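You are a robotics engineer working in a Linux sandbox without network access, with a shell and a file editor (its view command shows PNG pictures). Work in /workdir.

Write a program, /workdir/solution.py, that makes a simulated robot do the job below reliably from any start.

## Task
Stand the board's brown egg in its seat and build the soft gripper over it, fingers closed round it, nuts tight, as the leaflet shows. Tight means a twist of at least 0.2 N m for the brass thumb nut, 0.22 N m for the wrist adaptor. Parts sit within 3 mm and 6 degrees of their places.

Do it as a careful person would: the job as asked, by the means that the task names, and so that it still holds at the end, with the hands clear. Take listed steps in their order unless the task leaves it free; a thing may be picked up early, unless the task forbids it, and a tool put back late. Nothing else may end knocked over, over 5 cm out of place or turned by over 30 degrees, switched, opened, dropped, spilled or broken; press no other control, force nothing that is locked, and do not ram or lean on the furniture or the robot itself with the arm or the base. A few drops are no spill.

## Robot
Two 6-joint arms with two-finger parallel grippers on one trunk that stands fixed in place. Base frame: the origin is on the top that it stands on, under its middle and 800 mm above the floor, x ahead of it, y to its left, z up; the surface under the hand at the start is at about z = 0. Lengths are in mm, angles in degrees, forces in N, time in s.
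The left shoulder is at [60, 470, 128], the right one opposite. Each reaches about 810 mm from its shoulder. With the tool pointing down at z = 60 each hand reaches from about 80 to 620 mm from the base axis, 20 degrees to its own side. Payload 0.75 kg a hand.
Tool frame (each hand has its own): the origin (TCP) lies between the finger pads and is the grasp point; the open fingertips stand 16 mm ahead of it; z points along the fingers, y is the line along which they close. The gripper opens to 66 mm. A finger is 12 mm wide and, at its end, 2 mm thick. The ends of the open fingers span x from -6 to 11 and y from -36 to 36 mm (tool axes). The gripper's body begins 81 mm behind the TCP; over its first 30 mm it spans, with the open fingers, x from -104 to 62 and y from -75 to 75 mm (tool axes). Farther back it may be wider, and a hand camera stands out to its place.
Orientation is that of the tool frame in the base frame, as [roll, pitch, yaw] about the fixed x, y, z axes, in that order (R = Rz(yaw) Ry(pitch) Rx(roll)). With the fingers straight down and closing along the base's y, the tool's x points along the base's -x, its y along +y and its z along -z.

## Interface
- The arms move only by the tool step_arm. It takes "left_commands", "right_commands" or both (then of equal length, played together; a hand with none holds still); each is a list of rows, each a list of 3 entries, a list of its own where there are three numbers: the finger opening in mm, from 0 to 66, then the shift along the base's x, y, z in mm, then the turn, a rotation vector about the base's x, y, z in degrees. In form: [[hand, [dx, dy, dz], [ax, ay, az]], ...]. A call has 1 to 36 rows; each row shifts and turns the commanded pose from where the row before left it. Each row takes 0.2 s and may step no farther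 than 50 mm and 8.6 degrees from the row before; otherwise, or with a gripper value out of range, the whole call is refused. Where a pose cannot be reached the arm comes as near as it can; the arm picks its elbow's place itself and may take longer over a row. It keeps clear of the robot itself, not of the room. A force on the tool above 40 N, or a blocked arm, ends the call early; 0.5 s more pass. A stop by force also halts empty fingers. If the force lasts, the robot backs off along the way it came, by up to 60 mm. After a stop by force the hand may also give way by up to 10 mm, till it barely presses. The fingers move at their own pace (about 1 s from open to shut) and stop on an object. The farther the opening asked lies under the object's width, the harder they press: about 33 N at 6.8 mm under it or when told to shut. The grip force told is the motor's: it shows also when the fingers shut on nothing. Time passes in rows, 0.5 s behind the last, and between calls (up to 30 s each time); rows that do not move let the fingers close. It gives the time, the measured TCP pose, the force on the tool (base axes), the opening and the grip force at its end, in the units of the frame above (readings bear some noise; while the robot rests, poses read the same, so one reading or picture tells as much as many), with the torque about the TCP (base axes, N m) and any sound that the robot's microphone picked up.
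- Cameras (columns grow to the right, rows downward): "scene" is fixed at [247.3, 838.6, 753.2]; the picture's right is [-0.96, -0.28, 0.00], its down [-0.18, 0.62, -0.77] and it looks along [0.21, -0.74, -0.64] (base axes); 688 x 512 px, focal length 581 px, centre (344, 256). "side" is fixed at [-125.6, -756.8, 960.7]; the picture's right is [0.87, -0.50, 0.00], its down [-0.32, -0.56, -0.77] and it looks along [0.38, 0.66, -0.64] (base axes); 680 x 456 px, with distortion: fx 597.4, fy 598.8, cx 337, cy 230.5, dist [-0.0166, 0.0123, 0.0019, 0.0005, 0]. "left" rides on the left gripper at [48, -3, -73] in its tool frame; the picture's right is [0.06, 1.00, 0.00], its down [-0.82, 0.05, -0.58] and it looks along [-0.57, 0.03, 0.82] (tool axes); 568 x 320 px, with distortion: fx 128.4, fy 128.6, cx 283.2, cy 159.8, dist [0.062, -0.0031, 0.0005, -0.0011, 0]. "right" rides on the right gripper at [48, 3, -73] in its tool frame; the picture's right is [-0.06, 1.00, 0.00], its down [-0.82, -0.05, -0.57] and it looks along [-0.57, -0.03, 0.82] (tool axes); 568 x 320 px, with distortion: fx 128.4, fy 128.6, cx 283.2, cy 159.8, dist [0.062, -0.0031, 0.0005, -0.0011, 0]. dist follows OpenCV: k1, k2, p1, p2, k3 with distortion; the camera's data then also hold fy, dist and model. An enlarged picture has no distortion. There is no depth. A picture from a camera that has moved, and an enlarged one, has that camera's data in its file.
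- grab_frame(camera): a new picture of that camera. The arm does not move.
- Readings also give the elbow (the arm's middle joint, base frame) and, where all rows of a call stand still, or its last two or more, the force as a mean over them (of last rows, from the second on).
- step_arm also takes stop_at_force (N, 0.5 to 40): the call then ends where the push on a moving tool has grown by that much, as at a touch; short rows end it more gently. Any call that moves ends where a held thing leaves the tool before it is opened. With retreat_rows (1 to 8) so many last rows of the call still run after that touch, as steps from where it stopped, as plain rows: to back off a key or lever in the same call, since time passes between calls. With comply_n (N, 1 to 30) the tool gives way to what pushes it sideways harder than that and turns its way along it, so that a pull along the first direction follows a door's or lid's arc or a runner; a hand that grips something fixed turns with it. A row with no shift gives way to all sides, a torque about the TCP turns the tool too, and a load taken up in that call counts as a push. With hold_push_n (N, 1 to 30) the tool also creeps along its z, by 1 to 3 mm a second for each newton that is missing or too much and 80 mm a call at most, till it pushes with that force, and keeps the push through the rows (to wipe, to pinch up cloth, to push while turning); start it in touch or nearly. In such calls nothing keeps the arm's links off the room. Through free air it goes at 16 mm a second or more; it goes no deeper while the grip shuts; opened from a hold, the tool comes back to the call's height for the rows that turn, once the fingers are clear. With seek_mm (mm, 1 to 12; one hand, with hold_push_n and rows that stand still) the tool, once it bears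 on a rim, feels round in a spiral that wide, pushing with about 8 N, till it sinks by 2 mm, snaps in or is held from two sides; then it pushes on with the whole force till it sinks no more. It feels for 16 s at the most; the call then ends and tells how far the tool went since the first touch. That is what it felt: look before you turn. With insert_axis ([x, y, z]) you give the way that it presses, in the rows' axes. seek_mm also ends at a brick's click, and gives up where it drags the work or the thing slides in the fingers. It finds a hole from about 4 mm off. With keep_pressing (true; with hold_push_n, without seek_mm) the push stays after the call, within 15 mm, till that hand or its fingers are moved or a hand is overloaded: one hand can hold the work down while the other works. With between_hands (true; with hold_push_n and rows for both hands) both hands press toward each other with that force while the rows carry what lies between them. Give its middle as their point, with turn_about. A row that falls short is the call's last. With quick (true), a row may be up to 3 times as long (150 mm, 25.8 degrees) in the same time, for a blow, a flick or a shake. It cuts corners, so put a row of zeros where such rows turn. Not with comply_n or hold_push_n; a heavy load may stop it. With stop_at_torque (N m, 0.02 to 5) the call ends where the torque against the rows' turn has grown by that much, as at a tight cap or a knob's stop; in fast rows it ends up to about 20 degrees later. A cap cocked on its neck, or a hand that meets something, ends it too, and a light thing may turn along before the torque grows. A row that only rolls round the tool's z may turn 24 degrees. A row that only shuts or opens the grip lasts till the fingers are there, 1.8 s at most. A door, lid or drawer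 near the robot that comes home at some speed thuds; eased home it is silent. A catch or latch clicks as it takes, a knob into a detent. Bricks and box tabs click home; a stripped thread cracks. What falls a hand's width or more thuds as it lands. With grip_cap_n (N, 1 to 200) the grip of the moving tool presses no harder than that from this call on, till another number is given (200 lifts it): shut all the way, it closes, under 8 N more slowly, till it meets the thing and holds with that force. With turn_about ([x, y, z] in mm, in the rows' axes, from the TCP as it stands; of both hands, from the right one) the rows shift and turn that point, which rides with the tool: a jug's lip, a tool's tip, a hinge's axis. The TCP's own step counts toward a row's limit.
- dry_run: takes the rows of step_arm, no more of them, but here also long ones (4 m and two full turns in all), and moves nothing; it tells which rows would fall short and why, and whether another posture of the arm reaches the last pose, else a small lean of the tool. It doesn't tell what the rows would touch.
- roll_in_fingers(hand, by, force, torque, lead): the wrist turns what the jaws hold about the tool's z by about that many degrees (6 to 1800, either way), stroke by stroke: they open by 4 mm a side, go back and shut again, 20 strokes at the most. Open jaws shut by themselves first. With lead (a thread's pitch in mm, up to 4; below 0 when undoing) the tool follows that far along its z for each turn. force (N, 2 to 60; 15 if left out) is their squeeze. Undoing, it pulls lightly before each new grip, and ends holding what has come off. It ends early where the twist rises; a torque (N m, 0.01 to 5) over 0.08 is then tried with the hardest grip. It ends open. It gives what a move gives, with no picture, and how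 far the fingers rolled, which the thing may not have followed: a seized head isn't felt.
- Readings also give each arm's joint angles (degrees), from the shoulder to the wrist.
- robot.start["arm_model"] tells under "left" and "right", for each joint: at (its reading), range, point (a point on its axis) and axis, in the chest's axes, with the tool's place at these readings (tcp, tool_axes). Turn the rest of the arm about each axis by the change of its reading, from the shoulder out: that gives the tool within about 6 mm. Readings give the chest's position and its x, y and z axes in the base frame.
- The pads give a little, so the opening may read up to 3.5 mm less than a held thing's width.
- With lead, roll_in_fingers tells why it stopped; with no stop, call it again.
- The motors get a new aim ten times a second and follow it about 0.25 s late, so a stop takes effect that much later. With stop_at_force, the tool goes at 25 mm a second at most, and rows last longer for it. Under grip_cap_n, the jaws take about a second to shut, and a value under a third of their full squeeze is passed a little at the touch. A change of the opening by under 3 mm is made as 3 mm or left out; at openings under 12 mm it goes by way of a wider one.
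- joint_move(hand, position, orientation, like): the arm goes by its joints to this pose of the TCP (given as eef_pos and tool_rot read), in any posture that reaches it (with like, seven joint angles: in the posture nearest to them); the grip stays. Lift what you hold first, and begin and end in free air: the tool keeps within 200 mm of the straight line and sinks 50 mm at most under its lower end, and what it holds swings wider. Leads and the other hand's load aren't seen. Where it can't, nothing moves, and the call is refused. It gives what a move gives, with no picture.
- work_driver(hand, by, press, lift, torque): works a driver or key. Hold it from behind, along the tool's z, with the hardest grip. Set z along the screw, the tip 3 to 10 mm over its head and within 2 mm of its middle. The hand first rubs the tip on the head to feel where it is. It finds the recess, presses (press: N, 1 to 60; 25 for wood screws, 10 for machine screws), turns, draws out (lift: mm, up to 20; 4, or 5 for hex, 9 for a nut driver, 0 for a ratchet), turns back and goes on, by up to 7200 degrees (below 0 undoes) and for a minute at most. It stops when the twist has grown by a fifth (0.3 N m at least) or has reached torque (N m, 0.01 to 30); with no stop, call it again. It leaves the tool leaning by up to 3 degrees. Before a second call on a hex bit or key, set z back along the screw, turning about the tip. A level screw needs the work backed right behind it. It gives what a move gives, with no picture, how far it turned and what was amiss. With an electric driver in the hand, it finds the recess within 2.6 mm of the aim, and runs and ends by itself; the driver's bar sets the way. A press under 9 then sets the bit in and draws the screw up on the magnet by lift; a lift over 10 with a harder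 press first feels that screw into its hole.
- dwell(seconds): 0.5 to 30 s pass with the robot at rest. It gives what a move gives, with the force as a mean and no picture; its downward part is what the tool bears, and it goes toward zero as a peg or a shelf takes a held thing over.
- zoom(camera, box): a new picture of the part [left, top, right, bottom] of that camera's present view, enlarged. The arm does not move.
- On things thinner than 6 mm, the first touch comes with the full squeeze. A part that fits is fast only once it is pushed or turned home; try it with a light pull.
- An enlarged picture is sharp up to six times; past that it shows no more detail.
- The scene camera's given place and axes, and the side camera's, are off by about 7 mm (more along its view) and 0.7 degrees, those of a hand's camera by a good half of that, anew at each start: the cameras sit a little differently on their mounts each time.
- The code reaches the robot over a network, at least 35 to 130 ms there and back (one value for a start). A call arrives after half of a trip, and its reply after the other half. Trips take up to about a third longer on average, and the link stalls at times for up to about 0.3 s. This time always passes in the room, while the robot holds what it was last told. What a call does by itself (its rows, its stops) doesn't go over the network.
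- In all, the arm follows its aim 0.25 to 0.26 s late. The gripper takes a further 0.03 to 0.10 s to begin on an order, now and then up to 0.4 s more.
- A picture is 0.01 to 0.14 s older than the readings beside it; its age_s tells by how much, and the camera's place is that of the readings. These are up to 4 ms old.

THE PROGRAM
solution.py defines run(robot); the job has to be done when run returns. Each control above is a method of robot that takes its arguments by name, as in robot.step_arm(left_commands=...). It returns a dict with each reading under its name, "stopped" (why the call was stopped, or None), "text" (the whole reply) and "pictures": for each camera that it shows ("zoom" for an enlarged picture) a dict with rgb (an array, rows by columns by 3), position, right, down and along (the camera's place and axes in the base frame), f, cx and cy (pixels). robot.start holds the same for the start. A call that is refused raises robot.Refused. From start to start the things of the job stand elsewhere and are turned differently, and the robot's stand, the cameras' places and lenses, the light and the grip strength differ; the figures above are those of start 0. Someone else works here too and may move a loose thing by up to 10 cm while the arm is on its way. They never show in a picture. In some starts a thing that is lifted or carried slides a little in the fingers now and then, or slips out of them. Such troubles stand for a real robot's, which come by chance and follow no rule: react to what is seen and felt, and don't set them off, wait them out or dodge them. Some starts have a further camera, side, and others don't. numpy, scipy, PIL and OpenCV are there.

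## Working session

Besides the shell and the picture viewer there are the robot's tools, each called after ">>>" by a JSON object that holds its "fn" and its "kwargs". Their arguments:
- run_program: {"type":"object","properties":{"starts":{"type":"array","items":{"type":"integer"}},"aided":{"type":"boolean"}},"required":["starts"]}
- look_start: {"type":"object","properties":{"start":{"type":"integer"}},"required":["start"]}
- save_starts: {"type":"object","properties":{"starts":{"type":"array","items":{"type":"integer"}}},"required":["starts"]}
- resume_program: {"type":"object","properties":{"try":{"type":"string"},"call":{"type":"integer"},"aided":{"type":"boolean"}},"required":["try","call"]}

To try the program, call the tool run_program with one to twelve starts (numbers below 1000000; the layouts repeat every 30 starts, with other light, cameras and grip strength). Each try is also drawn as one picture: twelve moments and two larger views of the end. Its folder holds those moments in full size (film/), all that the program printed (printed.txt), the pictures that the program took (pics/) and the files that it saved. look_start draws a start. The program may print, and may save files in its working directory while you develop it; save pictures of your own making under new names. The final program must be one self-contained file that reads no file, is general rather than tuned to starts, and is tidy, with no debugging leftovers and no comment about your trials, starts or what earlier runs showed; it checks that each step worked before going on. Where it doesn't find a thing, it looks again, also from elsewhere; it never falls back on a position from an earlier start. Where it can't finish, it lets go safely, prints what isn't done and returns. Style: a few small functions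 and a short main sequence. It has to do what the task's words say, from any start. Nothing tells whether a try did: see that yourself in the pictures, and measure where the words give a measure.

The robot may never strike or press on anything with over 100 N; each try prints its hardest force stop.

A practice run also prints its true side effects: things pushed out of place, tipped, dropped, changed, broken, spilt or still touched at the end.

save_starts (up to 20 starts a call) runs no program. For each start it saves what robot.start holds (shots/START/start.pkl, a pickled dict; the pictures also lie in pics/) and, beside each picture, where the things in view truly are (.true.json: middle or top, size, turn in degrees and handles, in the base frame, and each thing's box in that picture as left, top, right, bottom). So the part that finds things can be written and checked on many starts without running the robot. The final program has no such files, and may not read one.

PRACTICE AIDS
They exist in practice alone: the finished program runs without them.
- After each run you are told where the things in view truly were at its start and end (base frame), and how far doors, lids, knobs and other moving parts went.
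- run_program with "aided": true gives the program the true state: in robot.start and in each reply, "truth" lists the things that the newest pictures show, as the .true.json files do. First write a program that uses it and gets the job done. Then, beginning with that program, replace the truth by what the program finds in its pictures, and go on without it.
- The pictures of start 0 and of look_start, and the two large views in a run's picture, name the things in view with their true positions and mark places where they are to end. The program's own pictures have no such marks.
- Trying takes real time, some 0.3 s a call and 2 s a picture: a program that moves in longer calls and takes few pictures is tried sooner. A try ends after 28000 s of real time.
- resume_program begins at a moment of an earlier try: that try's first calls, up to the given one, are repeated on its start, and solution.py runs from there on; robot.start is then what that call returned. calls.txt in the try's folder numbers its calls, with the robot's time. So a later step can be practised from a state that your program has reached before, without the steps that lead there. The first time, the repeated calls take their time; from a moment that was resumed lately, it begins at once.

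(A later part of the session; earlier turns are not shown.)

```bash
cd /workdir; cat src/h_parts.py src/j_job.py
```

```text
# ------------------------------------------------------------------------------------------- loose parts

PINCH = np.array([4.1, 0, 15.25])
ANY_WAY = swing(Z, directions(48))
FACE_UP = combine(swing(Z, np.r_[[Z], np.c_[arc(.4, 0, 288, step=72), np.ones(5)]]), about(Z, np.arange(0, 120, 12)))
FALLEN = combine(combine(about(Z, np.arange(0, 360, 15)), about(Y, [75, 90, 105])), about(Z, [0, 90, 180, 270]))
ASKEW = combine(about(Z, np.arange(0, 360, 7.5)), about(X, [0, -8, 8, -16, 16, -25, 25]))
ROUND, THREEFOLD, ALL_ROUND = about(Z, np.arange(0, 360, 15)), about(Z, [0, 120, 240]), np.arange(-180, 180, 10)


def pinches(points, leans, depth=4, spins=(0,), cost=0):
    """Tool poses that close along y on these points, leaning from straight above, each with a cost."""
    tools, costs = [], []
    for rank, point in enumerate(points):
        for lean in leans:
            past = depth * max(abs(np.sin(np.radians(lean))), .25)
            tools.append(about(Z, spins) @ pose((0, 180 - lean, 0), point) @ pose(at=past * Z - PINCH))
            costs += [cost + .6 * rank] * len(spins)
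    return [(np.vstack(tools), np.array(costs))]


def face_pinches(height):
    """Tool poses that close on the two ends of a round part, whose middle is at this height."""
    (tools, costs), = pinches(np.outer((0, 4, -4), X), [0], spins=(0, 180), cost=2)
    return [(along(Z, height) @ about(X, 90) @ tools, costs)]


class Kind:
    """What parts of one kind look like, and how they can be held.

    They are spotted as patches of a tint. A token is what tells their two ends apart. A part that is less than
    caught mm from its place stays there when it is let go.
    """

    def __init__(self, name, shape, count, tint, patch, width, squeeze, grips, caught, symmetry=ROUND, poses=None,
                 token=None, soft=False):
        self.name, self.shape, self.count, self.tint, self.patch = name, shape, count, tint, patch
        self.width, self.squeeze, self.caught, self.symmetry = width, squeeze, caught, symmetry
        self.token, self.soft, self.round, self.gape, self.ajar = token, soft, len(symmetry) > 3, width + 11, width + 5
        self.grips, self.costs = map(np.concatenate, zip(*grips))
        self.waist, self.size = .46 * min(shape.points[:, 2].max(), 33), 30 if shape is FINGER else shape.radius
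        self.poses = (ANY_WAY if self.round else FACE_UP) @ pose(at=-shape.middle) if poses is None else poses

    def doubt(self, shift, turn):
        return loose(self.shape.middle, shift, np.broadcast_to(turn, 3) * (1, 1, not self.round))

    def girth(self, grip):
        """The width on which a grip closes."""
        if self.shape is not FINGER:
            return self.width if abs(grip[2, 1]) < .7 else np.ptp(self.shape.points[:, 2])
        return 8 if move(grip, PINCH)[2] > 16 else abs(grip[:2, 1]) @ (21.4, 27)


KINDS = {kind.name: kind for kind in [
    Kind('palm', PALM, 1, 'white', 32, 18, 200, pinches([19 * Z], range(-45, 46, 15), spins=range(0, 120, 15)), 10,
         THREEFOLD),
    Kind('manifold', MANIFOLD, 1, 'white', 22, 22, 200, pinches([(32, 0, 6), (32, 0, 8)], range(-40, 41, 10)), 7,
         THREEFOLD),
    Kind('egg', EGG, 2, 'shell', 24, 43, 15, pinches([26 * Z], [*ALL_ROUND, 75, 85], 5), 3, token=EGG),
    Kind('seat', SEAT, 1, 'black', 19, 36, 10, pinches(np.outer((20, 23, 16), Z), [*ALL_ROUND, 65, 75]), 5,
         token=SEAT_FOOT, soft=True),
    Kind('adaptor', ADAPTOR, 1, 'metal', 21, 42, 22, pinches(np.outer((13, 22), Z), ALL_ROUND), 9.5),
    Kind('coupling', COUPLING, 1, 'blue', 9, 16, 200, pinches(np.outer((19, 21), Z), ALL_ROUND, 3.5), 7),
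    Kind('nut', NUT, 3, 'brass', 12, 25.5, 32, pinches(np.outer((10, 11.5, 8.5), Z), ALL_ROUND, 3.5) + face_pinches(7.5), 9.5),
    Kind('ring', RING, 3, 'blue', 8, 16, 3, pinches(np.outer((5, 6.5, 7.5), Z), ALL_ROUND, 3) + face_pinches(5), 11,
         np.r_[ROUND, ROUND @ pivot(5 * Z, about(X, 180))], soft=True),
    Kind('finger', FINGER, 3, 'brass', 8, 27, 200, pinches([7 * Z, 10 * Z], range(-70, 71, 10), spins=(0, 90, 180, 270))
         + pinches([27 * Z], range(-50, 51, 10), spins=range(0, 360, 15), cost=4), 14, pose()[None],
         FALLEN @ along(Z, -25), soft=True)]}


class Part(Thing):
    def __init__(self, cell, kind, T):
        super().__init__(kind.shape, T)
        self.kind, self.placed, self.sure, self.hops, self.rescues = kind, False, False, 0, 0
        self.lay(cell, T, kind.doubt(3, 5))

    def lay(self, cell, T, doubt):
        """Counts the part among those that lie loose, at this pose."""
        self.parent = cell.support(move(T, self.shape.middle))
        self.local = inv(self.parent.world()) @ T
        cell.parts.append(cell.belief.reset(self, doubt))

    def centre(self):
        return move(self.world(), self.shape.middle)

    def drift(self, scale):
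        """A held part may slide or turn between the fingers. A fitted one has only a little play."""
        if not isinstance(self.parent, Arm):
            return self.kind.doubt(*scale * np.array((.1, .1) if self.placed else (.8, 1.5)))
        keep = np.diag([1, 1, 1, 1, 1, not self.kind.round]) * scale
        return keep @ loose(inv(self.local) @ pose(at=PINCH), (1.2, .2, 1.2), (2, 4, 2)) @ keep


def spots_near(cell, centre, reach, step):
    """Points on table, mat and board round a point, as far as things may lie."""
    spots = grid(rect(-320, 320, -420, 420), step)
    on_board = within(BOARD_EDGE, move(inv(cell.board.world()) @ cell.mat.world(), spots))
    spots[:, 2] = np.select([on_board, within(MAT_EDGE, spots)], [0, -8], -23)
    spots = move(cell.mat.world(), spots)
    return spots[norm((spots - centre)[:, :2], axis=1) < reach]


def proposals(kind, views, spots):
    """The places, best first, where the views show patches of a kind's tint and size."""
    centres = spots + min(kind.patch, kind.shape.middle[2]) * Z
    shown = [view.shows(spots + 14 * Z) for view in views]
    scores = sum(seen * view.patches(kind.tint, centres, kind.patch) for view, seen in zip(views, shown))
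    scores = scores / (np.sum(shown, 0) + .4)
    while scores.max() > .1:
        best = centres[scores.argmax()]
        yield best
        scores[norm(centres - best, axis=1) < 1.8 * kind.patch] = 0


def best_views(views, centre, count=3):
    """The few views that show a point best, from different sides."""
    probes, chosen = centre + 6 * directions(9), []
    views = [(view, view.shows(probes).mean()) for view in views]
    for _ in range(count):
        worth = [seen * scale_of([view], centre) ** .5 * min([40] + [
            angle(view.pose[:3, 3] - centre, other.pose[:3, 3] - centre) for other in chosen]) for view, seen in views]
        if max(worth) > .1:
            chosen.append(views[np.argmax(worth)][0])
    return chosen


def candidates(cell, kind, views, spots, count):
    """Fits of a kind in the likeliest places, best first."""
    views, found = [cell.refresh(view) for view in views], []
    for centre in islice(proposals(kind, views, spots), count):
        chosen = best_views(views, centre)
        if chosen:
            found.append(identify(kind.shape, kind.poses, centre, chosen))
    return sorted(found, key=lambda item: -item[0])


def search(cell, views, spots):
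    """Adds the parts that are still unaccounted for, as far as these views show them."""
    for kind in KINDS.values():
        missing = kind.count - sum(part.kind is kind for part in cell.parts)
        refuted, found = [place for other, place in cell.refuted if other is kind], []
        for evidence, fit, _ in candidates(cell, kind, views, spots, (missing + 3 + len(refuted[-3:])) * (missing > 0)):
            centre = move(fit.pose, kind.shape.middle)
            found.append((evidence * .4 ** sum(norm(centre - place) < 12 for place in refuted), centre, fit.pose))
        for evidence, centre, T in sorted(found, key=lambda item: -item[0]):
            apart = all(norm(centre - part.centre()) > .6 * (kind.patch + part.kind.patch) for part in cell.parts)
            if missing and evidence > .8 and apart:
                Part(cell, kind, T)
                missing -= 1


def end_for_end(kind, T):
    return T @ pivot(kind.shape.middle, about(X, 180))


def endwise(part, views):
    """How much better the views agree with a part as it is believed to lie than with the same part end for end."""
    kind, total = part.kind, 0
    if kind.token is None:
        return np.inf
    for view in views:
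        for sign, T in ((1, part.world()), (-1, end_for_end(kind, part.world()))):
            T = refine(kind.shape, T, kind.doubt(2, 2), [view], part).pose
            fit = refine(kind.token, T, kind.doubt(.3, .3), [view], part, (1.5, 1))
            total += sign * (fit.score - .5) * fit.seen
    return total


def strike_off(cell, part):
    cell.parts.remove(part)
    cell.refuted.append((part.kind, part.centre()))


def level(cell, part):
    """A round part that nearly stands on one of its ends does so exactly."""
    axis = part.local[:3, 2]
    if part.kind.round and abs(axis[2]) > .99 and part.centre()[2] < BOARD_TOP + part.shape.radius + 3:
        part.local = pivot(move(part.local, part.shape.middle), swing(axis, np.sign(axis[2]) * Z)) @ part.local
        cell.belief.reset(part, part.kind.doubt(1, .7))


def best_fit(cell, kind, views, centre, poses=()):
    """The best fit of a kind near a point, also in these likely poses, and how much it looks like that kind."""
    found = candidates(cell, kind, views, spots_near(cell, centre, 15 + kind.patch, 2), 2)
    found.append(identify(kind.shape, pose(at=-centre) @ poses if len(poses) else kind.poses, centre, views))
    return max(found, key=lambda item: item[0])[1:]


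def is_coupling(cell, ring, views):
    """The coupling's collar looks like a ring. Tells whether that is what was fitted, and notes it if so."""
    kind, centre = KINDS['coupling'], move(ring.pose, RING.middle)
    fit, _ = best_fit(cell, kind, views, centre)
    merits = [(other.score - .5) * other.seen ** .5 for other in (fit, ring)]
    if merits[0] < merits[1] or norm(move(fit.pose, COUPLING.middle) - centre) > 14:
        return False
    cell.parts[:] = [part for part in cell.parts if part.kind is not kind]
    Part(cell, kind, fit.pose)
    return True


def confirm(cell, part):
    """Looks at a loose part closely from two sides, or more if its ends look alike. If it isn't there, it is struck off."""
    kind, T, centre, views = part.kind, part.world(), part.centre(), []
    strike_off(cell, part)
    for _ in range(2):
        views.append(cell.examine(centre, kind.size + 18, views))
    fit, likeness = best_fit(cell, kind, views, centre, np.array([T, end_for_end(kind, T)]))
    if kind.shape is RING and (is_coupling(cell, fit, views) or fit.score < .64) or fit.score < .52 or likeness < .3:
        raise Setback(f'the {kind.name} is not where it was seen')
    cell.refuted.pop()
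    part.lay(cell, fit.pose, kind.doubt(1.5, 2.5))
    while len(views) < 5 and abs(endwise(part, views)) < 8:
        views.append(cell.examine(centre, kind.size + 18, views, [part]))
    if endwise(part, views) < 0:
        part.local = end_for_end(kind, part.local)
    cell.observe(part, views[-1])
    level(cell, part)
    part.sure = True


# ----------------------------------------------------------------------------------------------- the job

TRIES = 8


def look_round(cell, centre, reach):
    """Surveys the ground round a point, and adds the parts found there."""
    search(cell, cell.survey(spots_near(cell, centre, reach, 30) + 8 * Z), spots_near(cell, centre, reach, 4))


def begin(cell):
    cell.find_station()
    for slot in RACK_SLOTS:
        Part(cell, KINDS['finger'], cell.board.world() @ pose(at=(*slot, 122))).sure = True
    for arm in cell.arms:
        cell.go(arm, PARKED)
    look_round(cell, cell.board.world()[:3, 3], 400)
    cell.belief.adopt(cell.mat, None)
    cell.begun = True


def loose_parts(cell, kind):
    """The parts of a kind that are still to be fitted. If none is known, they are looked for."""
    for centre, reach in [(place, 130) for other, place in cell.refuted if other is kind][-1:] + [
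            (cell.board.world()[:3, 3], 520), (None, None)]:
        parts = [part for part in cell.parts if part.kind is kind and not part.placed]
        if kind.shape is EGG:
            parts = [egg for egg in parts if norm(egg.local[:2, 3] - SPARE_EGG) > 35]
        if parts:
            return parts
        if reach:
            look_round(cell, centre, reach)
    raise Setback(f'no {kind.name} is to be seen')


def choose(cell, kind, site):
    """The part to fit next: one that has got to the site already, or else the easiest."""
    parts = loose_parts(cell, kind)
    parts = [part for part in parts if norm(site.gap(part)) < 30] or parts
    part = easiest(cell, parts, site)[-1] if len(parts) > 1 else parts[0]
    if not part.sure:
        confirm(cell, part)
    return part


def assume_in(cell, part, site):
    """Takes a part to be on the line of its site, as far in as it was felt to go."""
    T = pose(at=-max(site.shortfall(part), 0) * site.axis()) @ site.world()[-1]
    part.parent, part.local, part.sure = site.base, inv(site.base.world()) @ T, False
    cell.belief.reset(part, part.kind.doubt(1.5, 2.5))


def inspect(cell, part, site):
    """Makes sure, from several sides if need be, that a part sits in its place."""
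    arm, views, seen = max(cell.arms, key=lambda arm: effort(arm.q, PARKED)), [], []
    for camera in cell.fixed * (part.shape is EGG):
        cell.observe(part, cell.snap(camera, part.centre(), 60), .62)
    for _ in range(4):
        centre, radius = part.centre(), part.kind.size + 25
        views.append(cell.examine(centre, radius, views, [part]) if views else cell.look(arm, centre, radius))
        cell.review(views[-1], site.base)
        if cell.observe(part, views[-1], .57, NUDGED):
            seen.append(views[-1])
            allowed = (1.2, 3) if len(views) < 2 else (2, 4.5) if cell.mishaps < 2 else (2.7, 5.5)
            if len(seen) > (part.shape is EGG) and np.less(site.misfit(part), allowed).all() and endwise(part, seen) > 5:
                return
    raise Setback(f'the {part.kind.name} does not sit right')


def recover(cell):
    """Leaves both hands empty and clear after a setback, and finds board and stand again."""
    cell.regain()
    for arm in cell.arms:
        if arm.load is not None:
            unload(cell, arm, cell.site)
        elif cell.clearance(arm)(arm.q) < 10:
            arm.set_jaws(max(arm.width + 8, arm.opening))
            arm.glide(pose(), arm.world(), backed(arm.world(), 20), 10)


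def persist(cell, step, failure):
    """Tries a step till it works, and puts things in order after each setback."""
    for cell.mishaps in range(TRIES):
        try:
            if cell.mishaps:
                recover(cell)
            return step()
        except (Setback, ValueError, cell.robot.Refused) as trouble:
            print(f'Once more: {trouble}.')
    raise Setback(failure)


def fit(cell, name, base, way, skill, finish=None, **options):
    """Fits one part and checks it. Some parts are set on by the skill, and finished after letting go."""
    def attempt():
        part = choose(cell, KINDS[name], site)
        if not (finish and site.holds(part)):
            arm, turned_site = fetch(cell, part, site)
            skill(cell, arm, turned_site, **options)
            release(cell, arm, base)
        assume_in(cell, part, site)
        if finish:
            finish(cell, part, site)
        inspect(cell, part, site)
        part.placed = True
        return part

    site = cell.site = Site(base, way)
    return persist(cell, attempt, f'the {name} is not fitted')


def build(cell):
    stand = cell.stand
    fit(cell, 'seat', stand, along(Z, [25, 12]), insert)
    egg = fit(cell, 'egg', stand, along(Z, [38, 31.7]), nestle)
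    palm = fit(cell, 'palm', stand, along(Z, [177, 152]), insert)
    for post in POSTS:
        fit(cell, 'nut', stand, pose(at=(*post, 0)) @ along(Z, [177, 160]), insert, screw, forces=[2])
    slot = pose(at=np.array([(82, 0, 8.7), (69, 0, 8.7), (40, 0, 8.7)]))
    fingers = [fit(cell, 'finger', palm, about(Z, bearing) @ slot, slide) for bearing in (180, 60, -60)]
    for finger in fingers:
        fit(cell, 'ring', finger, along(Z, [38, 16]), insert)
    fit(cell, 'manifold', palm, about(Z, 60) @ along(Z, [61, 32.5]), insert, tamp, forces=[4, 8])
    adaptor = fit(cell, 'adaptor', palm, along(Z, [61, 44.5]), insert, screw, forces=[2])
    fit(cell, 'coupling', adaptor, along(Z, [48, 33]), insert, forces=[7, 18, 24, 30])
    persist(cell, lambda: right_egg(cell, egg), 'the egg is not upright')


def withdraw(cell):
    """Leaves the hands empty and parked, as far as that can be done."""
    for cell.mishaps in range(5):
        try:
            if cell.mishaps or any(arm.load for arm in cell.arms):
                recover(cell)
            for arm in cell.arms:
                cell.go(arm, PARKED)
            return
        except (Setback, ValueError, cell.robot.Refused) as trouble:
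            print(f'Not parked yet: {trouble}.')


def run(robot):
    cell = Cell(robot)
    try:
        begin(cell)
        build(cell)
    except Setback as trouble:
        print(f'Not finished: {trouble}, and the leaflet\'s later steps are not done.')
    withdraw(cell)
```

```bash
cd /workdir; cat src/e_arm.py src/f_space.py
```

```text
# -------------------------------------------------------------------------------------------------- arms

UPPER_ARM, FOREARM, WRIST, BEND = 305.9, 300.0, 199.8, 11.31
LOW, HIGH = np.array([-100, -95, 23, -168, 14, -168]), np.array([100, 66, 165, 168, 121, 168])
FRICTION = np.array([.22, .55, .45, .12, .15, .22])
STIFFNESS = np.array([.8, 2, 1.4, .5, .5, .3])
PLAY = np.array([.05, .06, .1, .12, .12, .15])
WIDEST = 66
ROUGHLY = np.array([1, 1, 1, 1.5, 1.5, 1.5])
HAND = Shape().block(rect(-22, 26, -76, 76), -100, -76).block(rect(-112, -30, -22, 22), -135, -90)
HAND = HAND.block(rect(24, 62, -10, 10), -100, -75).block(rect(-32, 32, -32, 32), -225, -100).done()
LINK = Shape().block(rect(-34, 34, -34, 34), -25, 320).done()


def spin(axis, degrees):
    """Like about(), for the y or z axis, and quicker."""
    i, j = (2, 0) if axis is Y else (0, 1)
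    T = np.tile(np.eye(4), np.shape(degrees) + (1, 1))
    T[..., i, i] = T[..., j, j] = np.cos(np.radians(degrees))
    T[..., j, i] = np.sin(np.radians(degrees))
    T[..., i, j] = -T[..., j, i]
    return T


def links(base, side, q):
    """The frames of upper arm, forearm and tool at the joint angles q."""
    q1, q2, q3, q4, q5, q6 = np.moveaxis(q, -1, 0)
    upper = base @ spin(Z, side * q1) @ spin(Y, q2 + BEND)
    fore = upper @ along(Z, UPPER_ARM) @ spin(Y, q3 - BEND)
    wrist = fore @ along(Z, FOREARM) @ spin(Z, side * q4) @ spin(Y, q5) @ spin(Z, side * q6)
    return upper, fore, wrist @ along(Z, WRIST)


def joint_angles(base, side, tool):
    """The joint angles for a pose of the tool, with the elbow up and the wrist bent forward."""
    tool = inv(base) @ tool
    x, y, z = np.moveaxis(move(tool, -WRIST * Z), -1, 0)
    cos = (x * x + y * y + z * z - UPPER_ARM ** 2 - FOREARM ** 2) / (2 * UPPER_ARM * FOREARM)
    elbow = np.arccos(np.clip(cos, -1, 1))
    lean = np.arctan2(np.hypot(x, y), z) - np.arctan2(FOREARM * np.sin(elbow), UPPER_ARM + FOREARM * np.cos(elbow))
    waist, lean, elbow = np.degrees([np.arctan2(y, x), lean, elbow])
    R = spin(Y, -lean - elbow) @ spin(Z, -waist) @ tool
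    roll, pitch, turn = np.degrees([np.arctan2(R[..., 1, 2], R[..., 0, 2]), np.arccos(R[..., 2, 2].clip(-1, 1)),
                                    np.arctan2(R[..., 2, 1], -R[..., 2, 0])])
    return np.stack([side * waist, lean - BEND, elbow + BEND, side * roll, pitch, side * turn], -1)


def steps_between(a, b):
    """The shifts and turns, in the base's axes, that lead from the poses a to the poses b."""
    return np.concatenate([b[..., :3, 3] - a[..., :3, 3], twist(b @ inv(a))[..., 3:]], -1)


def leeway(q):
    """How far the joints are from the ends of their useful range. A nearly straight elbow steers badly."""
    return np.minimum((q - LOW) * (1, 1, .25, 1, 1, 1), HIGH - q).min(-1)


@lru_cache(64)
def hand_spheres(opening):
    """Spheres that cover the hand, as x, y, z and radius in the tool frame."""
    finger = [(x, y, z, 0) for z in (15.5, 11, 6, 0, -7, -15) for y in (.1 * (15.5 - z), 2 + .44 * (15.5 - z))
              for x in np.linspace(-.8 - .36 * (15.5 - z), 9 + .22 * (15.5 - z), 3 + (z < 8) + (z < -3))]
    finger += [(x, y, z, r) for y, z, r, xs in ((12, -24, 9, (-8, 1, 11)), (15, -37, 11, (-12, 1, 13)),
                                                (16, -53, 13, (-16, 1, 18)), (16, -70, 13, (-9, 9))) for x in xs]
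    fingers = [(x, side * (y + opening / 2), z, r) for x, y, z, r in finger for side in (1, -1)]
    rail = [(x, y, z, 7) for x, z in ((-24, -97), (-13, -87), (13, -87), (24, -97)) for y in np.linspace(-69, 69, 13)]
    rail += [(x, y, z, 0) for x, z in ((-30, -96), (-19, -81), (19, -81), (30, -96)) for y in (-75, 75)]
    cameras = [(x, y, z, 13.5) for x, z in ((-96, -111), (-78, -119)) for y in (-10, 10)]
    cameras += [(x, y, z, 2) for x, z in ((-109, -116), (-101, -97), (-64, -114)) for y in (-19, 19)]
    body = [(53, -83, 12.5), (35, -84, 7), (-33, -94, 11), (-52, -125, 13), (-24, -120, 21), (-2, -120, 20),
            (0, -160, 36), (0, -200, 40)]
    return np.array(fingers + rail + cameras + [(x, 0, z, r) for x, z, r in body])


class Arm:
    """One arm: its motors' angles, and the errors that tell where its tool truly is."""

    def __init__(self, robot, name):
        self.robot, self.name, self.side = robot, name, 1 if name == 'right' else -1
        chest = frame(np.array(robot.start['chest axes']).T, robot.start['chest position'])
        self.shoulder = pose(at=move(chest, np.array(robot.start['arm_model'][name]['point'][1])))
        self.errors = np.zeros(18)  # the shoulder's twist, the joints' offsets, the joints' passing play
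        self.parent, self.span, self.load, self.moored = None, slice(0), None, False
        self.travel, self.opening, self.girth, self.snaps, self.q = 0, WIDEST, 0, 0, np.zeros(6)
        self.read(robot.start)

    def read(self, reply):
        axes = Rotation.from_euler('xyz', reply[self.name + '_tool_rot'], degrees=True).as_matrix()
        self.reading = frame(axes, reply[self.name + '_eef_pos'])
        before, self.q = self.q, joint_angles(self.shoulder, self.side, self.reading)
        self.travel += abs(self.q - before).sum()
        self.width = float(np.clip(reply[self.name + '_grip_width'], 0, WIDEST))
        self.snaps += 'snap' in str(reply.get('heard'))
        self.force = np.array(reply[self.name + '_wrist_force'])
        self.torque = np.array(reply[self.name + '_wrist_torque'])
        wrists = self.tool(self.q + .01 * np.eye(7, 6, -1)) @ along(Z, -WRIST)
        torques = steps_between(wrists[0], wrists[1:]) / .01 @ np.r_[np.degrees(self.force) / 1000, self.torque]
        if not self.moored:  # the forces read falsely while the hand grips something that is screwed down
            self.lag = np.clip(.3 * np.tanh((self.q - before) / .3) * FRICTION - torques / STIFFNESS, -FRICTION, FRICTION)

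    def frames(self, q, errors=None):
        errors = self.errors if errors is None else errors
        return links(self.shoulder @ untwist(errors[..., :6]), self.side, q + errors[..., 6:12] + errors[..., 12:])

    def tool(self, q):
        return self.frames(q)[2]

    def joints(self, tool):
        base = self.shoulder @ untwist(self.errors[:6])
        return joint_angles(base, self.side, tool) - self.errors[6:12] - self.errors[12:]

    def world(self):
        return self.tool(self.q)

    def slope(self):
        return twist(inv(self.world()) @ self.frames(self.q, self.errors + .01 * np.eye(18))[2]).T / .01

    def nudge(self, step):
        self.errors = self.errors + step

    def bodies(self):
        upper, fore, tool = self.frames(self.q)
        return [(jaws_shape(round(self.width)), tool), (HAND, tool), (LINK, fore), (LINK, upper)]

    def spheres(self, q, opening=None, laden=True):
        """Centres and radii of spheres that cover the arm and its load at each of the joint angles q."""
        _, fore, tool = self.frames(q)
        hand = hand_spheres(round(self.width if opening is None else opening))
        if laden and self.load is not None:
            hand = np.r_[hand, np.pad(move(self.load.local, self.load.shape.points), ((0, 0), (0, 1)))]
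        centres = np.concatenate([move(tool, hand[:, :3]), move(fore, np.outer(range(0, 300, 50), Z))], -2)
        return centres, np.r_[hand[:, 3], [42] * 6]

    def play(self, steps, rest=0, **options):
        """Runs rows of shift and turn, and then some still rows. Tells why they were stopped, if at all."""
        splits = 1 + (norm(steps.reshape(-1, 2, 3), axis=2) / (49, 25 if 'quick' in options else 8.5)).max(1).astype(int)
        steps = np.pad(np.repeat(steps / splits[:, None], splits, 0), ((0, rest), (0, 0)))
        rows = [[float(self.opening), step[:3].tolist(), step[3:].tolist()] for step in steps]
        for first in range(0, len(rows), 36):
            reply = self.robot.step_arm(**{self.name + '_commands': rows[first:first + 36]}, **options)
            self.read(reply)
            if reply['stopped']:
                break
        return reply['stopped']

    def follow(self, path, lags, **options):
        """Runs through joint angles, a row each, aiming past them by the lags and by the sag under gravity."""
        _, fore, tool = links(self.shoulder, self.side, path[:, None] + .01 * np.eye(7, 6, -1))
        heights = .05 * fore[..., 2, 3] + .145 * move(tool, -96 * Z)[..., 2]
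        aims = links(self.shoulder, self.side, path + lags + (heights[:, 1:] - heights[:, :1]) / .01 / STIFFNESS)[2]
        self.lag = lags[-1]
        return self.play(steps_between(aims[:-1], aims[1:]), **options)

    def send(self, path, **options):
        """Runs along a path of joint angles, and pushes each joint through its friction."""
        path, lags = np.r_[[self.q], path], [self.lag]
        for step in np.diff(path, axis=0):
            lags.append(np.clip(lags[-1] + step * FRICTION / .15, -FRICTION, FRICTION))
        return self.follow(path, lags, **options)

    def set_jaws(self, opening, squeeze=None):
        self.opening, self.moored = min(opening, WIDEST), False
        self.play(np.zeros((0, 6)), rest=1, **({} if squeeze is None else {'grip_cap_n': squeeze}))

    def gripping(self):
        """Whether the jaws are still kept apart by what they closed on."""
        return self.width > .7 * self.girth - 3

    def push(self, axis, force, rest, **options):
        return self.play(np.zeros((0, 6)), rest, hold_push_n=force, insert_axis=axis.tolist(), **options)

    def press(self, axis, force):
        """Creeps along an axis till the tool pushes with this force and gets no farther."""
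        for _ in range(6):
            before = self.world()
            if self.push(axis, force, 6) or (self.world() - before)[:3, 3] @ axis < .4:
                break

    def ease(self, axis):
        """Takes off a push, which would otherwise stay."""
        for _ in range(3):
            if self.bearing(axis) > 3:
                self.push(axis, 1, 12)

    def feel(self, axis, force, width):
        """Feels round on a rim for the opening."""
        self.push(axis, force, 2, seek_mm=width)

    def bearing(self, axis):
        """The force with which the tool bears on something along an axis, beyond the joints' friction."""
        rates = self.joints(pose(at=axis) @ self.world()) - self.q
        return -self.force @ axis - 1000 * np.radians(abs(rates)) @ (FRICTION * STIFFNESS)

    def error(self, held, goal):
        return twist(inv(goal) @ self.world() @ held)

    def correct(self, held, goal, tolerance, **options):
        """One small step that brings a frame held by the tool near its goal, in spite of friction and scatter."""
        rng, probes = np.random.default_rng(0), self.tool(self.q + .01 * np.eye(6))
        error = self.error(held, goal) / tolerance
        effect = (twist(inv(goal) @ probes @ held) / tolerance - error) / .01
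        forward = steps_between(self.world(), probes) / .01
        best, scatter = -error @ np.linalg.solve(effect, forward), rng.normal(size=(32, 1, 6))
        longest = max(3, norm(best[:3]))
        lags = (self.lag + .3 * FRICTION * rng.normal(size=scatter.shape)).clip(-FRICTION, FRICTION)
        for size in (1.5, .7, .3):
            steps = best + size * rng.normal(size=(200, 6)) * (1, 1, 1, .2, .2, .2)
            steps[::2, 3:] = 0
            steps *= np.minimum(1, longest / norm(steps[:, :3], axis=1))[:, None]
            sizes = norm(steps.reshape(-1, 2, 3), axis=2)
            sizes = np.minimum(.8 * sizes, (.35, .27) + sizes * (.12, 0)).repeat(3, 1)
            pushes = (steps + sizes * scatter) @ np.linalg.inv(forward)
            moves = pushes + .8 * (lags - (lags + pushes).clip(-FRICTION, FRICTION))
            best = steps[np.hypot(.8, norm(error + moves @ effect, axis=2)).mean(0).argmin()]
        return self.play(best[None], **options)

    def lead(self, held, goals, tolerance=ROUGHLY):
        """Takes a held frame through poses that lie close together. It gives up where it meets resistance."""
        for goal in goals:
            way = unit((goal - self.world() @ held)[:3, 3])
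            if self.correct(held, goal, tolerance) or self.bearing(way) > 11:
                self.ease(way)
                raise Setback(f'the {self.name} hand met something')

    def settle(self, held, goal, tolerance, tries=10):
        """Brings a held frame within the tolerance of its goal, as far as it can."""
        for _ in range(tries):
            if abs(self.error(held, goal) / tolerance).max() > 1:
                self.lead(held, [goal], tolerance)

    def glide(self, held, start, goal, stride=12):
        """Leads a held frame along a straight way."""
        way = twist(inv(start) @ goal)
        count = int(max(norm(way[:3]) / stride, norm(way[3:]) / 5)) + 1
        self.lead(held, start @ untwist(np.outer(np.arange(1, count + 1) / count, way)))

    def near(self, q):
        return norm(self.error(pose(), self.tool(q)) / np.repeat((16, 4), 3)) < 1

    def paced(self, waypoints, speed):
        """Joint angles through the waypoints, a row apart at this speed, starting and ending softly."""
        waypoints = np.r_[[self.q], np.reshape(waypoints, (-1, 6))]
        fine = np.concatenate([np.linspace(a, b, 12, endpoint=False) for a, b in zip(waypoints, waypoints[1:])]
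                              + [waypoints[-1:]])
        tools = self.tool(fine)
        steps = twist(inv(tools[:-1]) @ tools[1:])
        rows = np.max([norm(steps[:, :3], axis=1) / (.2 * speed), norm(steps[:, 3:], axis=1) / min(6.5, speed / 12),
                       abs(np.diff(fine, axis=0)).max(1) / 12], axis=0)
        rows = np.r_[0, np.cumsum(rows + 1e-9)]
        count = int(np.ceil(rows[-1]))
        pace = np.r_[.4, np.ones(count - 1), .6] if count > 2 else np.ones(count)
        marks = np.cumsum(pace) / pace.sum() * rows[-1]
        return np.stack([np.interp(marks, rows, column) for column in fine.T], 1)


# ------------------------------------------------------------------------------------------- free space

FAR = 25.0
SURROUNDINGS = Shape().block(rect(-900, 900, -1200, 1200), -200, -23)
SURROUNDINGS = SURROUNDINGS.block(rect(-250, 300, 420, 1000), -30, 70).block(rect(420, 800, -500, 700), -30, 300)
SURROUNDINGS = SURROUNDINGS.block(rect(-150, 300, -900, -420), -30, 30).done()
CEILING = Shape().block(rect(-320, 320, -420, 420), -30, 48).done()
TRUNK = Shape(9).rod(60, 0, 70, 'black').rod(35, 70, 700, 'black')
TRUNK = TRUNK.rod(110, 0, 90, 'black', (60, 470)).rod(110, 0, 90, 'black', (60, -470)).done()
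SHOULDERS = Shape().block(arc(104, at=(60, 470)), 0, 200).block(arc(104, at=(60, -470)), 0, 200).done()


class Obstacles:
    """The convex solids of some placed shapes."""

    def __init__(self, bodies):
        self.solids = []
        for shape, T in bodies:
            for corners, faces in zip(shape.corners, shape.faces):
                corners = move(T, corners)
                self.solids.append((corners.min(0) - FAR, corners.max(0) + FAR, (faces @ inv(T)).astype('f')))

    def clearance(self, centres, radii):
        """The least gap of each set of spheres, up to FAR."""
        order = np.argsort((centres[..., 2] - radii).ravel())
        points, radii = centres.reshape(-1, 3)[order].astype('f'), np.resize(radii, order.shape)[order].astype('f')
        (x, y, z), gaps = points.T.copy(), np.full(len(points), FAR)
        bottoms = z - radii
        for low, high, planes in self.solids:
            k = np.searchsorted(bottoms, high[2])
            near = np.flatnonzero((abs(x[:k] - (low[0] + high[0]) / 2) < (high[0] - low[0]) / 2 + radii[:k])
                                  & (abs(y[:k] - (low[1] + high[1]) / 2) < (high[1] - low[1]) / 2 + radii[:k]))
            if len(near):
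                depth = (planes[:, :3] @ points[near].T + planes[:, 3:]).max(0)
                gaps[near] = np.minimum(gaps[near], depth - radii[near])
        gaps[order] = gaps.copy()
        return gaps.reshape(centres.shape[:-1]).min(-1, initial=FAR)


def effort(a, b):
    """About the seconds that an arm needs between two sets of joint angles."""
    return norm((a - b) / (25, 30, 40, 45, 40, 45), axis=-1)


def escape(arm, q, clearance, need, rng):
    """Joint angles in short steps from q into the open, each step to the roomiest pose nearby."""
    path, room = [q], clearance(q[None])[0]
    while len(path) < 20 and (room < need).any():
        steps = unit(rng.normal(size=(160, 2, 3))) * rng.uniform((5, 0), (11, 3.5), (160, 2))[..., None]
        tools = arm.tool(path[-1]) @ pivot(-60 * Z, untwist(steps.reshape(-1, 6)))
        q = arm.joints(tools)
        rooms = clearance(q)
        worth = 2 * np.minimum(rooms[:, 0], 4) + .5 * np.minimum(rooms[:, 0], 22) + .3 * tools[:, 2, 3]
        best = np.argmax(worth + 2 * np.minimum(leeway(q), 3))
        path.append(q[best])
        room = rooms[best]


def find_route(arm, goal, clearance, rng, margin=18):
    """Waypoints to the goal that keep clear by the margin, or by what the two ends allow. None if there are none.

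    The clearance is twofold: from what is known to be there, and from the layer in which loose things lie.
    """
    ends = np.array([arm.q, goal])
    tools, spare = arm.tool(ends), np.minimum(clearance(ends), margin) - 1.5

    def free(a, b):
        q = np.linspace(a, b, int(effort(a, b) * 16) + 3)
        away = norm(arm.tool(q)[:, None, :3, 3] - tools[:, :3, 3], axis=-1, keepdims=True)
        return (clearance(q) >= np.minimum((spare + away * (.12, .45)).min(1), margin)).all()

    if free(*ends):
        return ends[1:]
    raised = arm.joints(np.r_[combine(along(Z, [40, 90, 160]), tools), combine(tools, along(Z, [-40, -90]))])
    for count in (60, 240):
        between = ends[0] + rng.uniform(-.1, 1.1, (count, 6)) * (ends[1] - ends[0])
        nodes = np.r_[raised, between + rng.normal((0, -12, -5, 0, 0, 0), (10, 14, 16, 15, 15, 15), (count, 6))]
        nodes = nodes[leeway(nodes) > 0]
        nodes = np.r_[ends, nodes[clearance(nodes).min(1) > 0]]
        costs, checked = effort(nodes[:, None], nodes) + .3, set()
        while len(checked) < 3 * count:
            total, before = dijkstra(costs, indices=1, return_predecessors=True)
            if np.isinf(total[0]):
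                break
            path = [0]
            while path[-1] != 1:
                path.append(before[path[-1]])
            for edge in zip(path, path[1:]):
                if edge not in checked and not free(*nodes[list(edge)]):
                    costs[edge] = costs[edge[::-1]] = np.inf
                checked.add(edge)
            if np.isfinite(costs[path[:-1], path[1:]]).all():
                return nodes[path[1:]]
```

```bash
cd /workdir; cat src/g_cell.py src/d_belief.py
```

```text
# -------------------------------------------------------------------------------------------- work cell

BOARD_TOP = 23
PARKED = np.array([-8, -30, 95, 0, 95, 0.])
GAZE = pose((0, -6, 0), (48, 0, -73))
NUDGED, PUSHED, MOVED = (0, 3), (0, 4, 20), (0, 4, 20, 70)


class Camera(Thing):
    """A camera, fixed in the room or riding on an arm."""

    def __init__(self, robot, name, arm=None):
        self.name, self.first = name, View(robot.start['pictures'][name])
        super().__init__(None, self.first.told if arm is None else inv(arm.reading) @ self.first.told, arm)
        self.mounts, self.colours = [self.local], []

    def board_colour(self):
        return np.median(np.vstack(self.colours or [self.first.rgb[::9, ::9].reshape(-1, 3)]), 0)

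    def box(self, centre, radius):
        """The part of the picture that shows a ball, at most six times enlarged."""
        size, middle = self.first.size, move(inv(self.world()), centre)
        pixels = self.first.project(middle + radius * np.r_[np.eye(3), -np.eye(3)])
        half = size / 2 * np.clip((np.ptp(pixels, axis=0) / size).max(), 1 / 6, 1)
        middle = np.clip((pixels.min(0) + pixels.max(0)) / 2, half, size - half)
        return np.r_[middle - half, middle + half].round(1).tolist()


class Cell:
    """The robot with all that it knows of the things about it. It can look and move."""

    def __init__(self, robot):
        self.robot, self.belief, self.parts, self.refuted, self.begun = robot, Belief(), [], [], False
        self.arms = [Arm(robot, name) for name in ('left', 'right')]
        self.fixed = [Camera(robot, name) for name in robot.start['pictures'] if name not in ('left', 'right')]
        for camera in self.fixed:
            self.belief.reset(camera, spread([8, 8, 12], [.8] * 3))
        for arm in self.arms:
            self.belief.reset(arm, spread([4] * 3, [.4, .4, .1], [.8, .8, .8, 2.5, 2.5, 2.5], PLAY))
            arm.camera = self.belief.reset(Camera(robot, arm.name, arm), spread([3.5] * 3, [.3] * 3))
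            arm.jaws = self.belief.reset(Thing(None, np.eye(4), arm), np.zeros((6, 6)))
        self.board = Thing(BOARD, np.eye(4), None, (.45, .45, .05, .01, .01, .08))
        self.mat = Thing(MAT, np.eye(4), self.board)
        self.stand = Thing(STAND, np.eye(4), self.board, (.5, .5, .03, .03, .03, .4))
        self.station = Thing(STATION, np.eye(4), self.board)
        self.site, self.mishaps, self.chance = None, 0, np.random.default_rng(0)

    def things(self):
        return [self.board, self.stand, self.mat] + self.parts

    def support(self, point):
        """What a loose thing at this point lies on."""
        return self.board if within(BOARD_EDGE, move(inv(self.board.world()), point)) else self.mat

    def other(self, arm):
        return self.arms[arm is self.arms[0]]

    def whim(self, *shape):
        """Chance costs that grow with the setbacks, so that a step isn't tried the same way again."""
        return min(self.mishaps, 3) * self.chance.random(shape)

    def stamp(self, view, camera):
        """Gives a view the present beliefs about its camera and about what may block it."""
        view.camera, view.pose = camera, camera.world()
        view.robot = [(arm.jaws, *body) for arm in self.arms for body in arm.bodies()[:1 if arm is camera.parent else 4]]
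        view.on_board = inv(self.board.world()) @ view.pose
        return self.refresh(view)

    def refresh(self, view):
        """Brings an older view up to date with the things known now."""
        view.pose = self.board.world() @ view.on_board
        view.blockers = [(t, t.shape, t.world()) for t in self.things()] + view.robot + [(self, TRUNK, pose())]
        return view

    def snap(self, camera, centre=None, radius=None):
        """A new picture: the whole of it, or a ball enlarged."""
        if centre is None:
            view = View(self.robot.grab_frame(camera=camera.name)['pictures'][camera.name])
        else:
            view = View(self.robot.zoom(camera=camera.name, box=camera.box(centre, radius))['pictures']['zoom'])
        arm = camera.parent
        if arm is not None:
            camera.mounts.append(inv(arm.reading) @ view.told)
            mount = camera.mounts[0] @ untwist(np.median(twist(inv(camera.mounts[0]) @ camera.mounts), 0))
            arm.q = joint_angles(arm.shoulder, arm.side, view.told @ inv(mount))
            kept, play = np.exp(-arm.travel / 25), slice(arm.span.stop - 6, arm.span.stop)
            arm.errors[12:], arm.travel = arm.errors[12:] * kept, 0
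            self.belief.cov[play] *= kept
            self.belief.cov[:, play] *= kept
            self.belief.cov[play, play] += spread(PLAY) * (1 - kept ** 2)
        return self.stamp(view, camera)

    def observe(self, thing, view, least=.5, pushes=(0,)):
        """Looks for a thing where it is believed to be, then as if it had had ever larger pushes, and learns from it.

        Tells whether it was there, or None if the view hardly shows that place.
        """
        camera, before = self.stamp(view, view.camera).camera, self.belief.cov.copy()
        if thing.shape is STATION:
            view.blockers = view.blockers[3:]
        seen = view.marks(thing.shape, thing.world(), thing).weights.sum()
        for k, push in enumerate(push for push in pushes if seen > np.clip(5 * push, 8, 100)):
            self.belief.jolt(thing, push)
            doubt = self.belief.doubt(thing, camera)
            fit = track(thing.shape, thing.world(), doubt, view, thing)
            if fit.score - surprise(fit, doubt) / 300 > least + .03 * k and fit.seen > 8 and surprise(fit, doubt) < 40:
                self.belief.learn(thing, camera, fit)
                self.stamp(view, camera)
                return True
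            self.belief.cov = before.copy()
        return None if seen <= max(8, .4 * view.marks(thing.shape, thing.world(), blocked=False).weights.sum()) else False

    def clearance(self, arm, opening=None, without=(), bodies=(), laden=True):
        """A function that tells the free room of the arm and its load at given joint angles."""
        placed = [(t.shape, t.world()) for t in self.things() if t not in without and t is not arm.load]
        obstacles = Obstacles([*placed, *bodies, (SURROUNDINGS, self.mat.world()), (TRUNK, pose()), (SHOULDERS, pose())])
        return lambda q: obstacles.clearance(*arm.spheres(q, opening, laden))

    def airspace(self, arm):
        """Like clearance, with the other arm as well, and with the height over the loose things beside it."""
        near, low = self.clearance(arm, bodies=self.other(arm).bodies()), Obstacles([(CEILING, self.mat.world())])
        return lambda q: np.stack([near(q), low.clearance(*arm.spheres(q))], -1)

    def travel(self, arm, goal, space):
        """Takes the arm swiftly round all obstacles to these joint angles. Tells whether it got there."""
        for _ in range(3):
            route = None if arm.near(goal) else find_route(arm, goal, space, self.chance)
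            if route is not None and arm.send(arm.paced(route, 200), rest=1):
                raise Setback(f'the {arm.name} arm met something')
        return arm.near(goal)

    def go(self, arm, goal):
        """Takes the arm to these joint angles, with the other arm out of the way. It creeps through tight places."""
        if goal is not PARKED:
            self.go(self.other(arm), PARKED)
        if arm.near(goal):
            return
        space = self.airspace(arm)
        for need in ((9, -99), (20, 15)):
            arm.lead(pose(), arm.tool(escape(arm, arm.q, space, need, self.chance))[1:])
            end = escape(arm, goal, space, need, self.chance)[::-1]
            if self.travel(arm, end[0], space):
                way = inv(self.board.world()) @ arm.tool(end)
                if len(way) > 1:
                    self.bearings(self.snap(arm.camera))
                    arm.lead(pose(), self.board.world() @ way)
                return
        raise Setback(f'the {arm.name} arm has no free way')

    def delay(self, arm, q):
        """About the seconds that it takes to get there."""
        return effort(arm.q, q) + effort(self.other(arm).q, PARKED)

    def viewpoints(self, arm, target, distance, tilts):
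        """Free joint angles from which the hand's camera sees a point."""
        looks = combine(spin(Z, np.arange(0, 360, 30)), spin(Y, 180. - np.array(tilts)))
        looks = combine(looks, spin(Z, np.arange(0, 360, 45)))
        q = arm.joints(pose(at=target) @ looks @ along(Z, -distance) @ inv(GAZE))
        q = q[leeway(q) > 2]
        q = q[self.clearance(arm)(q) > 20]
        centres, radii = arm.spheres(q)
        return q[(centres[..., 2] - radii).min(1) > BOARD_TOP + 70]

    def hidden(self, points, eye, without=()):
        """Which of the points the things hide from an eye."""
        return np.any([t.shape.hides(move(inv(t.world()), points), move(inv(t.world()), eye))
                       for t in self.things() if t not in without], 0)

    def look(self, arm, centre, radius):
        """An enlarged picture from a hand's camera, whose place a whole picture has shown."""
        self.bearings(self.snap(arm.camera))
        return self.snap(arm.camera, centre, radius)

    def examine(self, centre, radius, earlier=(), without=(), tilts=(10, 25, 40)):
        """A close picture of a ball, from another side than the earlier ones."""
        options, probes = [], centre + min(radius / 2, 8) * np.c_[arc(1, step=60), np.full(7, .5)]
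        for arm in self.arms:
            for q in self.viewpoints(arm, centre, 175 + radius, tilts):
                eye = (arm.tool(q) @ GAZE)[:3, 3]
                apart = min([50] + [angle(eye - centre, view.pose[:3, 3] - centre) for view in earlier])
                cost = self.delay(arm, q) - apart / 6 - min(leeway(q), 15) / 8 + 2 * self.whim()
                options.append((cost, arm, q, eye))
        options = sorted(options, key=lambda option: option[0])
        if not options:
            raise Setback('no camera gets near enough')
        costs = []
        for cost, _, _, eye in options:
            if cost > min(costs, default=np.inf):
                break
            costs.append(cost + 25 * self.hidden(probes, eye, without).mean())
        _, arm, q, _ = options[np.argmin(costs)]
        self.go(arm, q)
        return self.look(arm, centre, radius)

    def find_station(self):
        """Finds board and stand in the first pictures, and the cameras' errors with them."""
        xs, ys, yaws = np.arange(200, 520, 6), np.arange(-330, 330, 6), np.arange(-12, 13, 3)
        places = np.stack(np.meshgrid(xs, ys, BOARD_TOP, indexing='ij'), -1)
        edges, votes = STATION.edges[::6], []
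        edges = edges[edges[:, 8] >= 0]
        for turn in spin(Z, yaws):
            points, tangents = places + move(turn, edges[:, :3]), move(turn, edges[:, 3:6])
            votes.append(0)
            for view in [camera.first for camera in self.fixed]:
                pixels = view.pixel(points)
                across = (view.pixel(points + tangents) - pixels)[..., ::-1] * (1, -1)
                votes[-1] += cv2.dilate(view.support(pixels, across, 3).mean(-1), np.ones((5, 5)))
        k, i, j = np.unravel_index(np.argmax([cv2.blur(v, (5, 5)) for v in votes]), np.shape(votes))
        self.board.local = pose(yaws[k] * Z, places[i, j, 0])
        self.belief.reset(self.board, spread(15, 15, .1, .02, .02, 2))
        self.belief.reset(self.stand, spread(1.5, 1.5, .1, .05, .05, .8))
        self.belief.reset(self.mat, spread(1, 1, .3, .02, .02, .1))
        self.belief.reset(self.station, np.zeros((6, 6)))
        for camera in self.fixed:
            self.observe(self.station, self.stamp(camera.first, camera), .6)
            self.sample_board(camera.first)
        for arm in self.arms:
            self.bearings(self.stamp(arm.camera.first, arm.camera))

    def bearings(self, view):
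        """Learns from a whole picture of a hand's camera where that camera is."""
        arm = view.camera.parent
        if arm.load is None:
            arm.jaws.shape = jaws_shape(round(arm.width, 1))
            self.observe(arm.jaws, view, .7)
        for thing in (self.board, self.mat) if self.begun else [self.station]:
            self.observe(thing, view, .64, (0,) if thing is self.mat else PUSHED)
        self.review(view)
        self.sample_board(view)

    def review(self, view, also=None, pushes=PUSHED):
        """Learns from a picture where the stand and the large parts on it are. Tells whether any was seen."""
        large = [part for part in self.parts if part.placed and part.shape in (PALM, MANIFOLD)]
        things = dict.fromkeys(large + [self.stand] * self.begun + [also] * (also is not None))
        return any([self.observe(thing, view, .6, pushes) for thing in things])

    def regain(self):
        """Finds board and stand again from the fixed cameras, wherever they have got to."""
        for camera in self.fixed:
            self.observe(self.board, self.snap(camera), .62, MOVED)
        return any([self.review(self.snap(camera, move(self.stand.world(), 100 * Z), 190), pushes=MOVED)
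                    for camera in self.fixed])

    def sample_board(self, view):
        """Notes the board's colour in a picture. All tints are judged by it."""
        spots = move(self.board.world(), grid(rect(-105, 140, -290, 295), 20, 1))
        u, v = view.pixel(spots[view.shows(spots)]).astype(int).T
        if len(u) > 30 and len(view.camera.colours) < 12:
            view.camera.colours.append(view.rgb[v, u])

    def survey(self, spots):
        """Pictures from the hands' cameras that show each spot from two sides, as far as that can be."""
        views, options = [], []
        targets = np.unique((spots / (140, 170, 1000)).round(), axis=0) * (140, 170, 0) + BOARD_TOP * Z
        for arm in self.arms:
            for q in np.vstack([self.viewpoints(arm, target, 380, (10, 30)) for target in targets]):
                eye = arm.tool(q) @ GAZE
                x, y, z = move(inv(eye), spots).T
                shown = (abs(x) < .3 * z) & (abs(y) < .7 * z) & (z < 480)
                shown[shown] = ~self.hidden(spots[shown], eye[:3, 3], self.parts)
                options.append((arm, q, shown[:, None] * unit(eye[:3, 3] - spots)))
        rays, needs = np.array([option[2] for option in options]), np.ones((len(options), len(spots)))
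        while len(views) < 12:
            gains = (needs * rays.any(2)).sum(1)
            best = np.argmax(gains / [6 + self.delay(arm, q) for arm, q, _ in options])
            if gains[best] < .015 * len(spots):
                break
            arm, q, shown = options[best]
            self.go(arm, q)
            views.append(self.look(arm, move(arm.tool(q) @ GAZE, 380 * Z), 150))
            self.observe(self.board if self.begun else self.station, views[-1], .66)
            needs = np.where(shown.any(1), np.where(angle(rays, shown) > 20, needs - .6, needs * .2), needs).clip(0)
        return views


# ------------------------------------------------------------------------------------------------ belief

class Thing:
    """Something rigid, placed in the frame of its parent, or in the base frame."""

    def __init__(self, shape, local, parent=None, sway=np.zeros(6)):
        self.shape, self.local, self.parent, self.sway, self.span = shape, local, parent, sway, slice(0)

    def drift(self, scale):
        """The doubt that a push of this size adds."""
        return spread(np.minimum(np.multiply(scale, self.sway), (60, 60, 1, 1, 1, 15)))

    def world(self):
        return self.local if self.parent is None else self.parent.world() @ self.local

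    def slope(self):
        return np.eye(6)

    def nudge(self, step):
        self.local = self.local @ untwist(step)


class Belief:
    """A Kalman filter over the errors of all things, arms and cameras."""

    def __init__(self):
        self.nodes, self.cov = [], np.zeros((0, 0))

    def reset(self, node, doubt):
        """Takes a node in, or forgets what was learnt about its errors."""
        if node not in self.nodes:
            self.nodes.append(node)
            node.span = slice(len(self.cov), len(self.cov) + len(doubt))
            self.cov = np.pad(self.cov, (0, len(doubt)))
        self.cov[node.span] = self.cov[:, node.span] = 0
        return self.loosen(node, doubt)

    def loosen(self, node, doubt):
        self.cov[node.span, node.span] += doubt
        return node

    def jolt(self, thing, scale=1):
        """Allows for a thing, and for all that it stands on, having been pushed."""
        while isinstance(thing, Thing):
            thing = self.loosen(thing, thing.drift(scale)).parent

    def slope(self, thing, other):
        """How the pose of a thing, seen from another, depends on all the errors."""
        slope, back = np.zeros((6, len(self.cov))), inv(thing.world())
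        for node, sign in ((thing, 1), (other, -1)):
            while node is not None:
                slope[:, node.span] += sign * adjoint(back @ node.world()) @ node.slope()
                node = node.parent
        return slope

    def doubt(self, thing, other):
        slope = self.slope(thing, other)
        return slope @ self.cov @ slope.T

    def learn(self, thing, camera, fit):
        """Takes in a fit that started from the present belief. No fit counts as exact."""
        slope, doubt = self.slope(thing, camera), self.doubt(thing, camera)
        eye = (inv(thing.world()) @ camera.world())[:3, 3]
        floor = np.linalg.inv(np.eye(6) + fit.info @ thing.shape.vagueness(eye))
        pull = floor @ (fit.info @ fit.step + np.linalg.solve(doubt + 1e-8 * np.eye(6), fit.step))
        gain = self.cov @ slope.T @ np.linalg.inv(np.eye(6) + floor @ fit.info @ doubt)
        self.cov = self.cov - gain @ floor @ fit.info @ slope @ self.cov
        self.cov = (self.cov + self.cov.T) / 2
        for node in self.nodes:
            node.nudge(gain[node.span] @ pull)

    def adopt(self, thing, parent):
        """From now on the thing moves with this parent."""
        slope = self.slope(thing, parent)
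        rows = slope @ self.cov
        self.cov[thing.span], self.cov[:, thing.span] = rows, rows.T
        self.cov[thing.span, thing.span] = rows @ slope.T
        thing.local, thing.parent = inv(np.eye(4) if parent is None else parent.world()) @ thing.world(), parent


def loose(where, shift, turn):
    """The covariance of a pose that may shift, and may turn about a point or in a frame."""
    carry = adjoint(where if np.ndim(where) == 2 else pose(at=where))
    return carry @ spread(np.broadcast_to(shift, 3), np.broadcast_to(turn, 3)) @ carry.T
```

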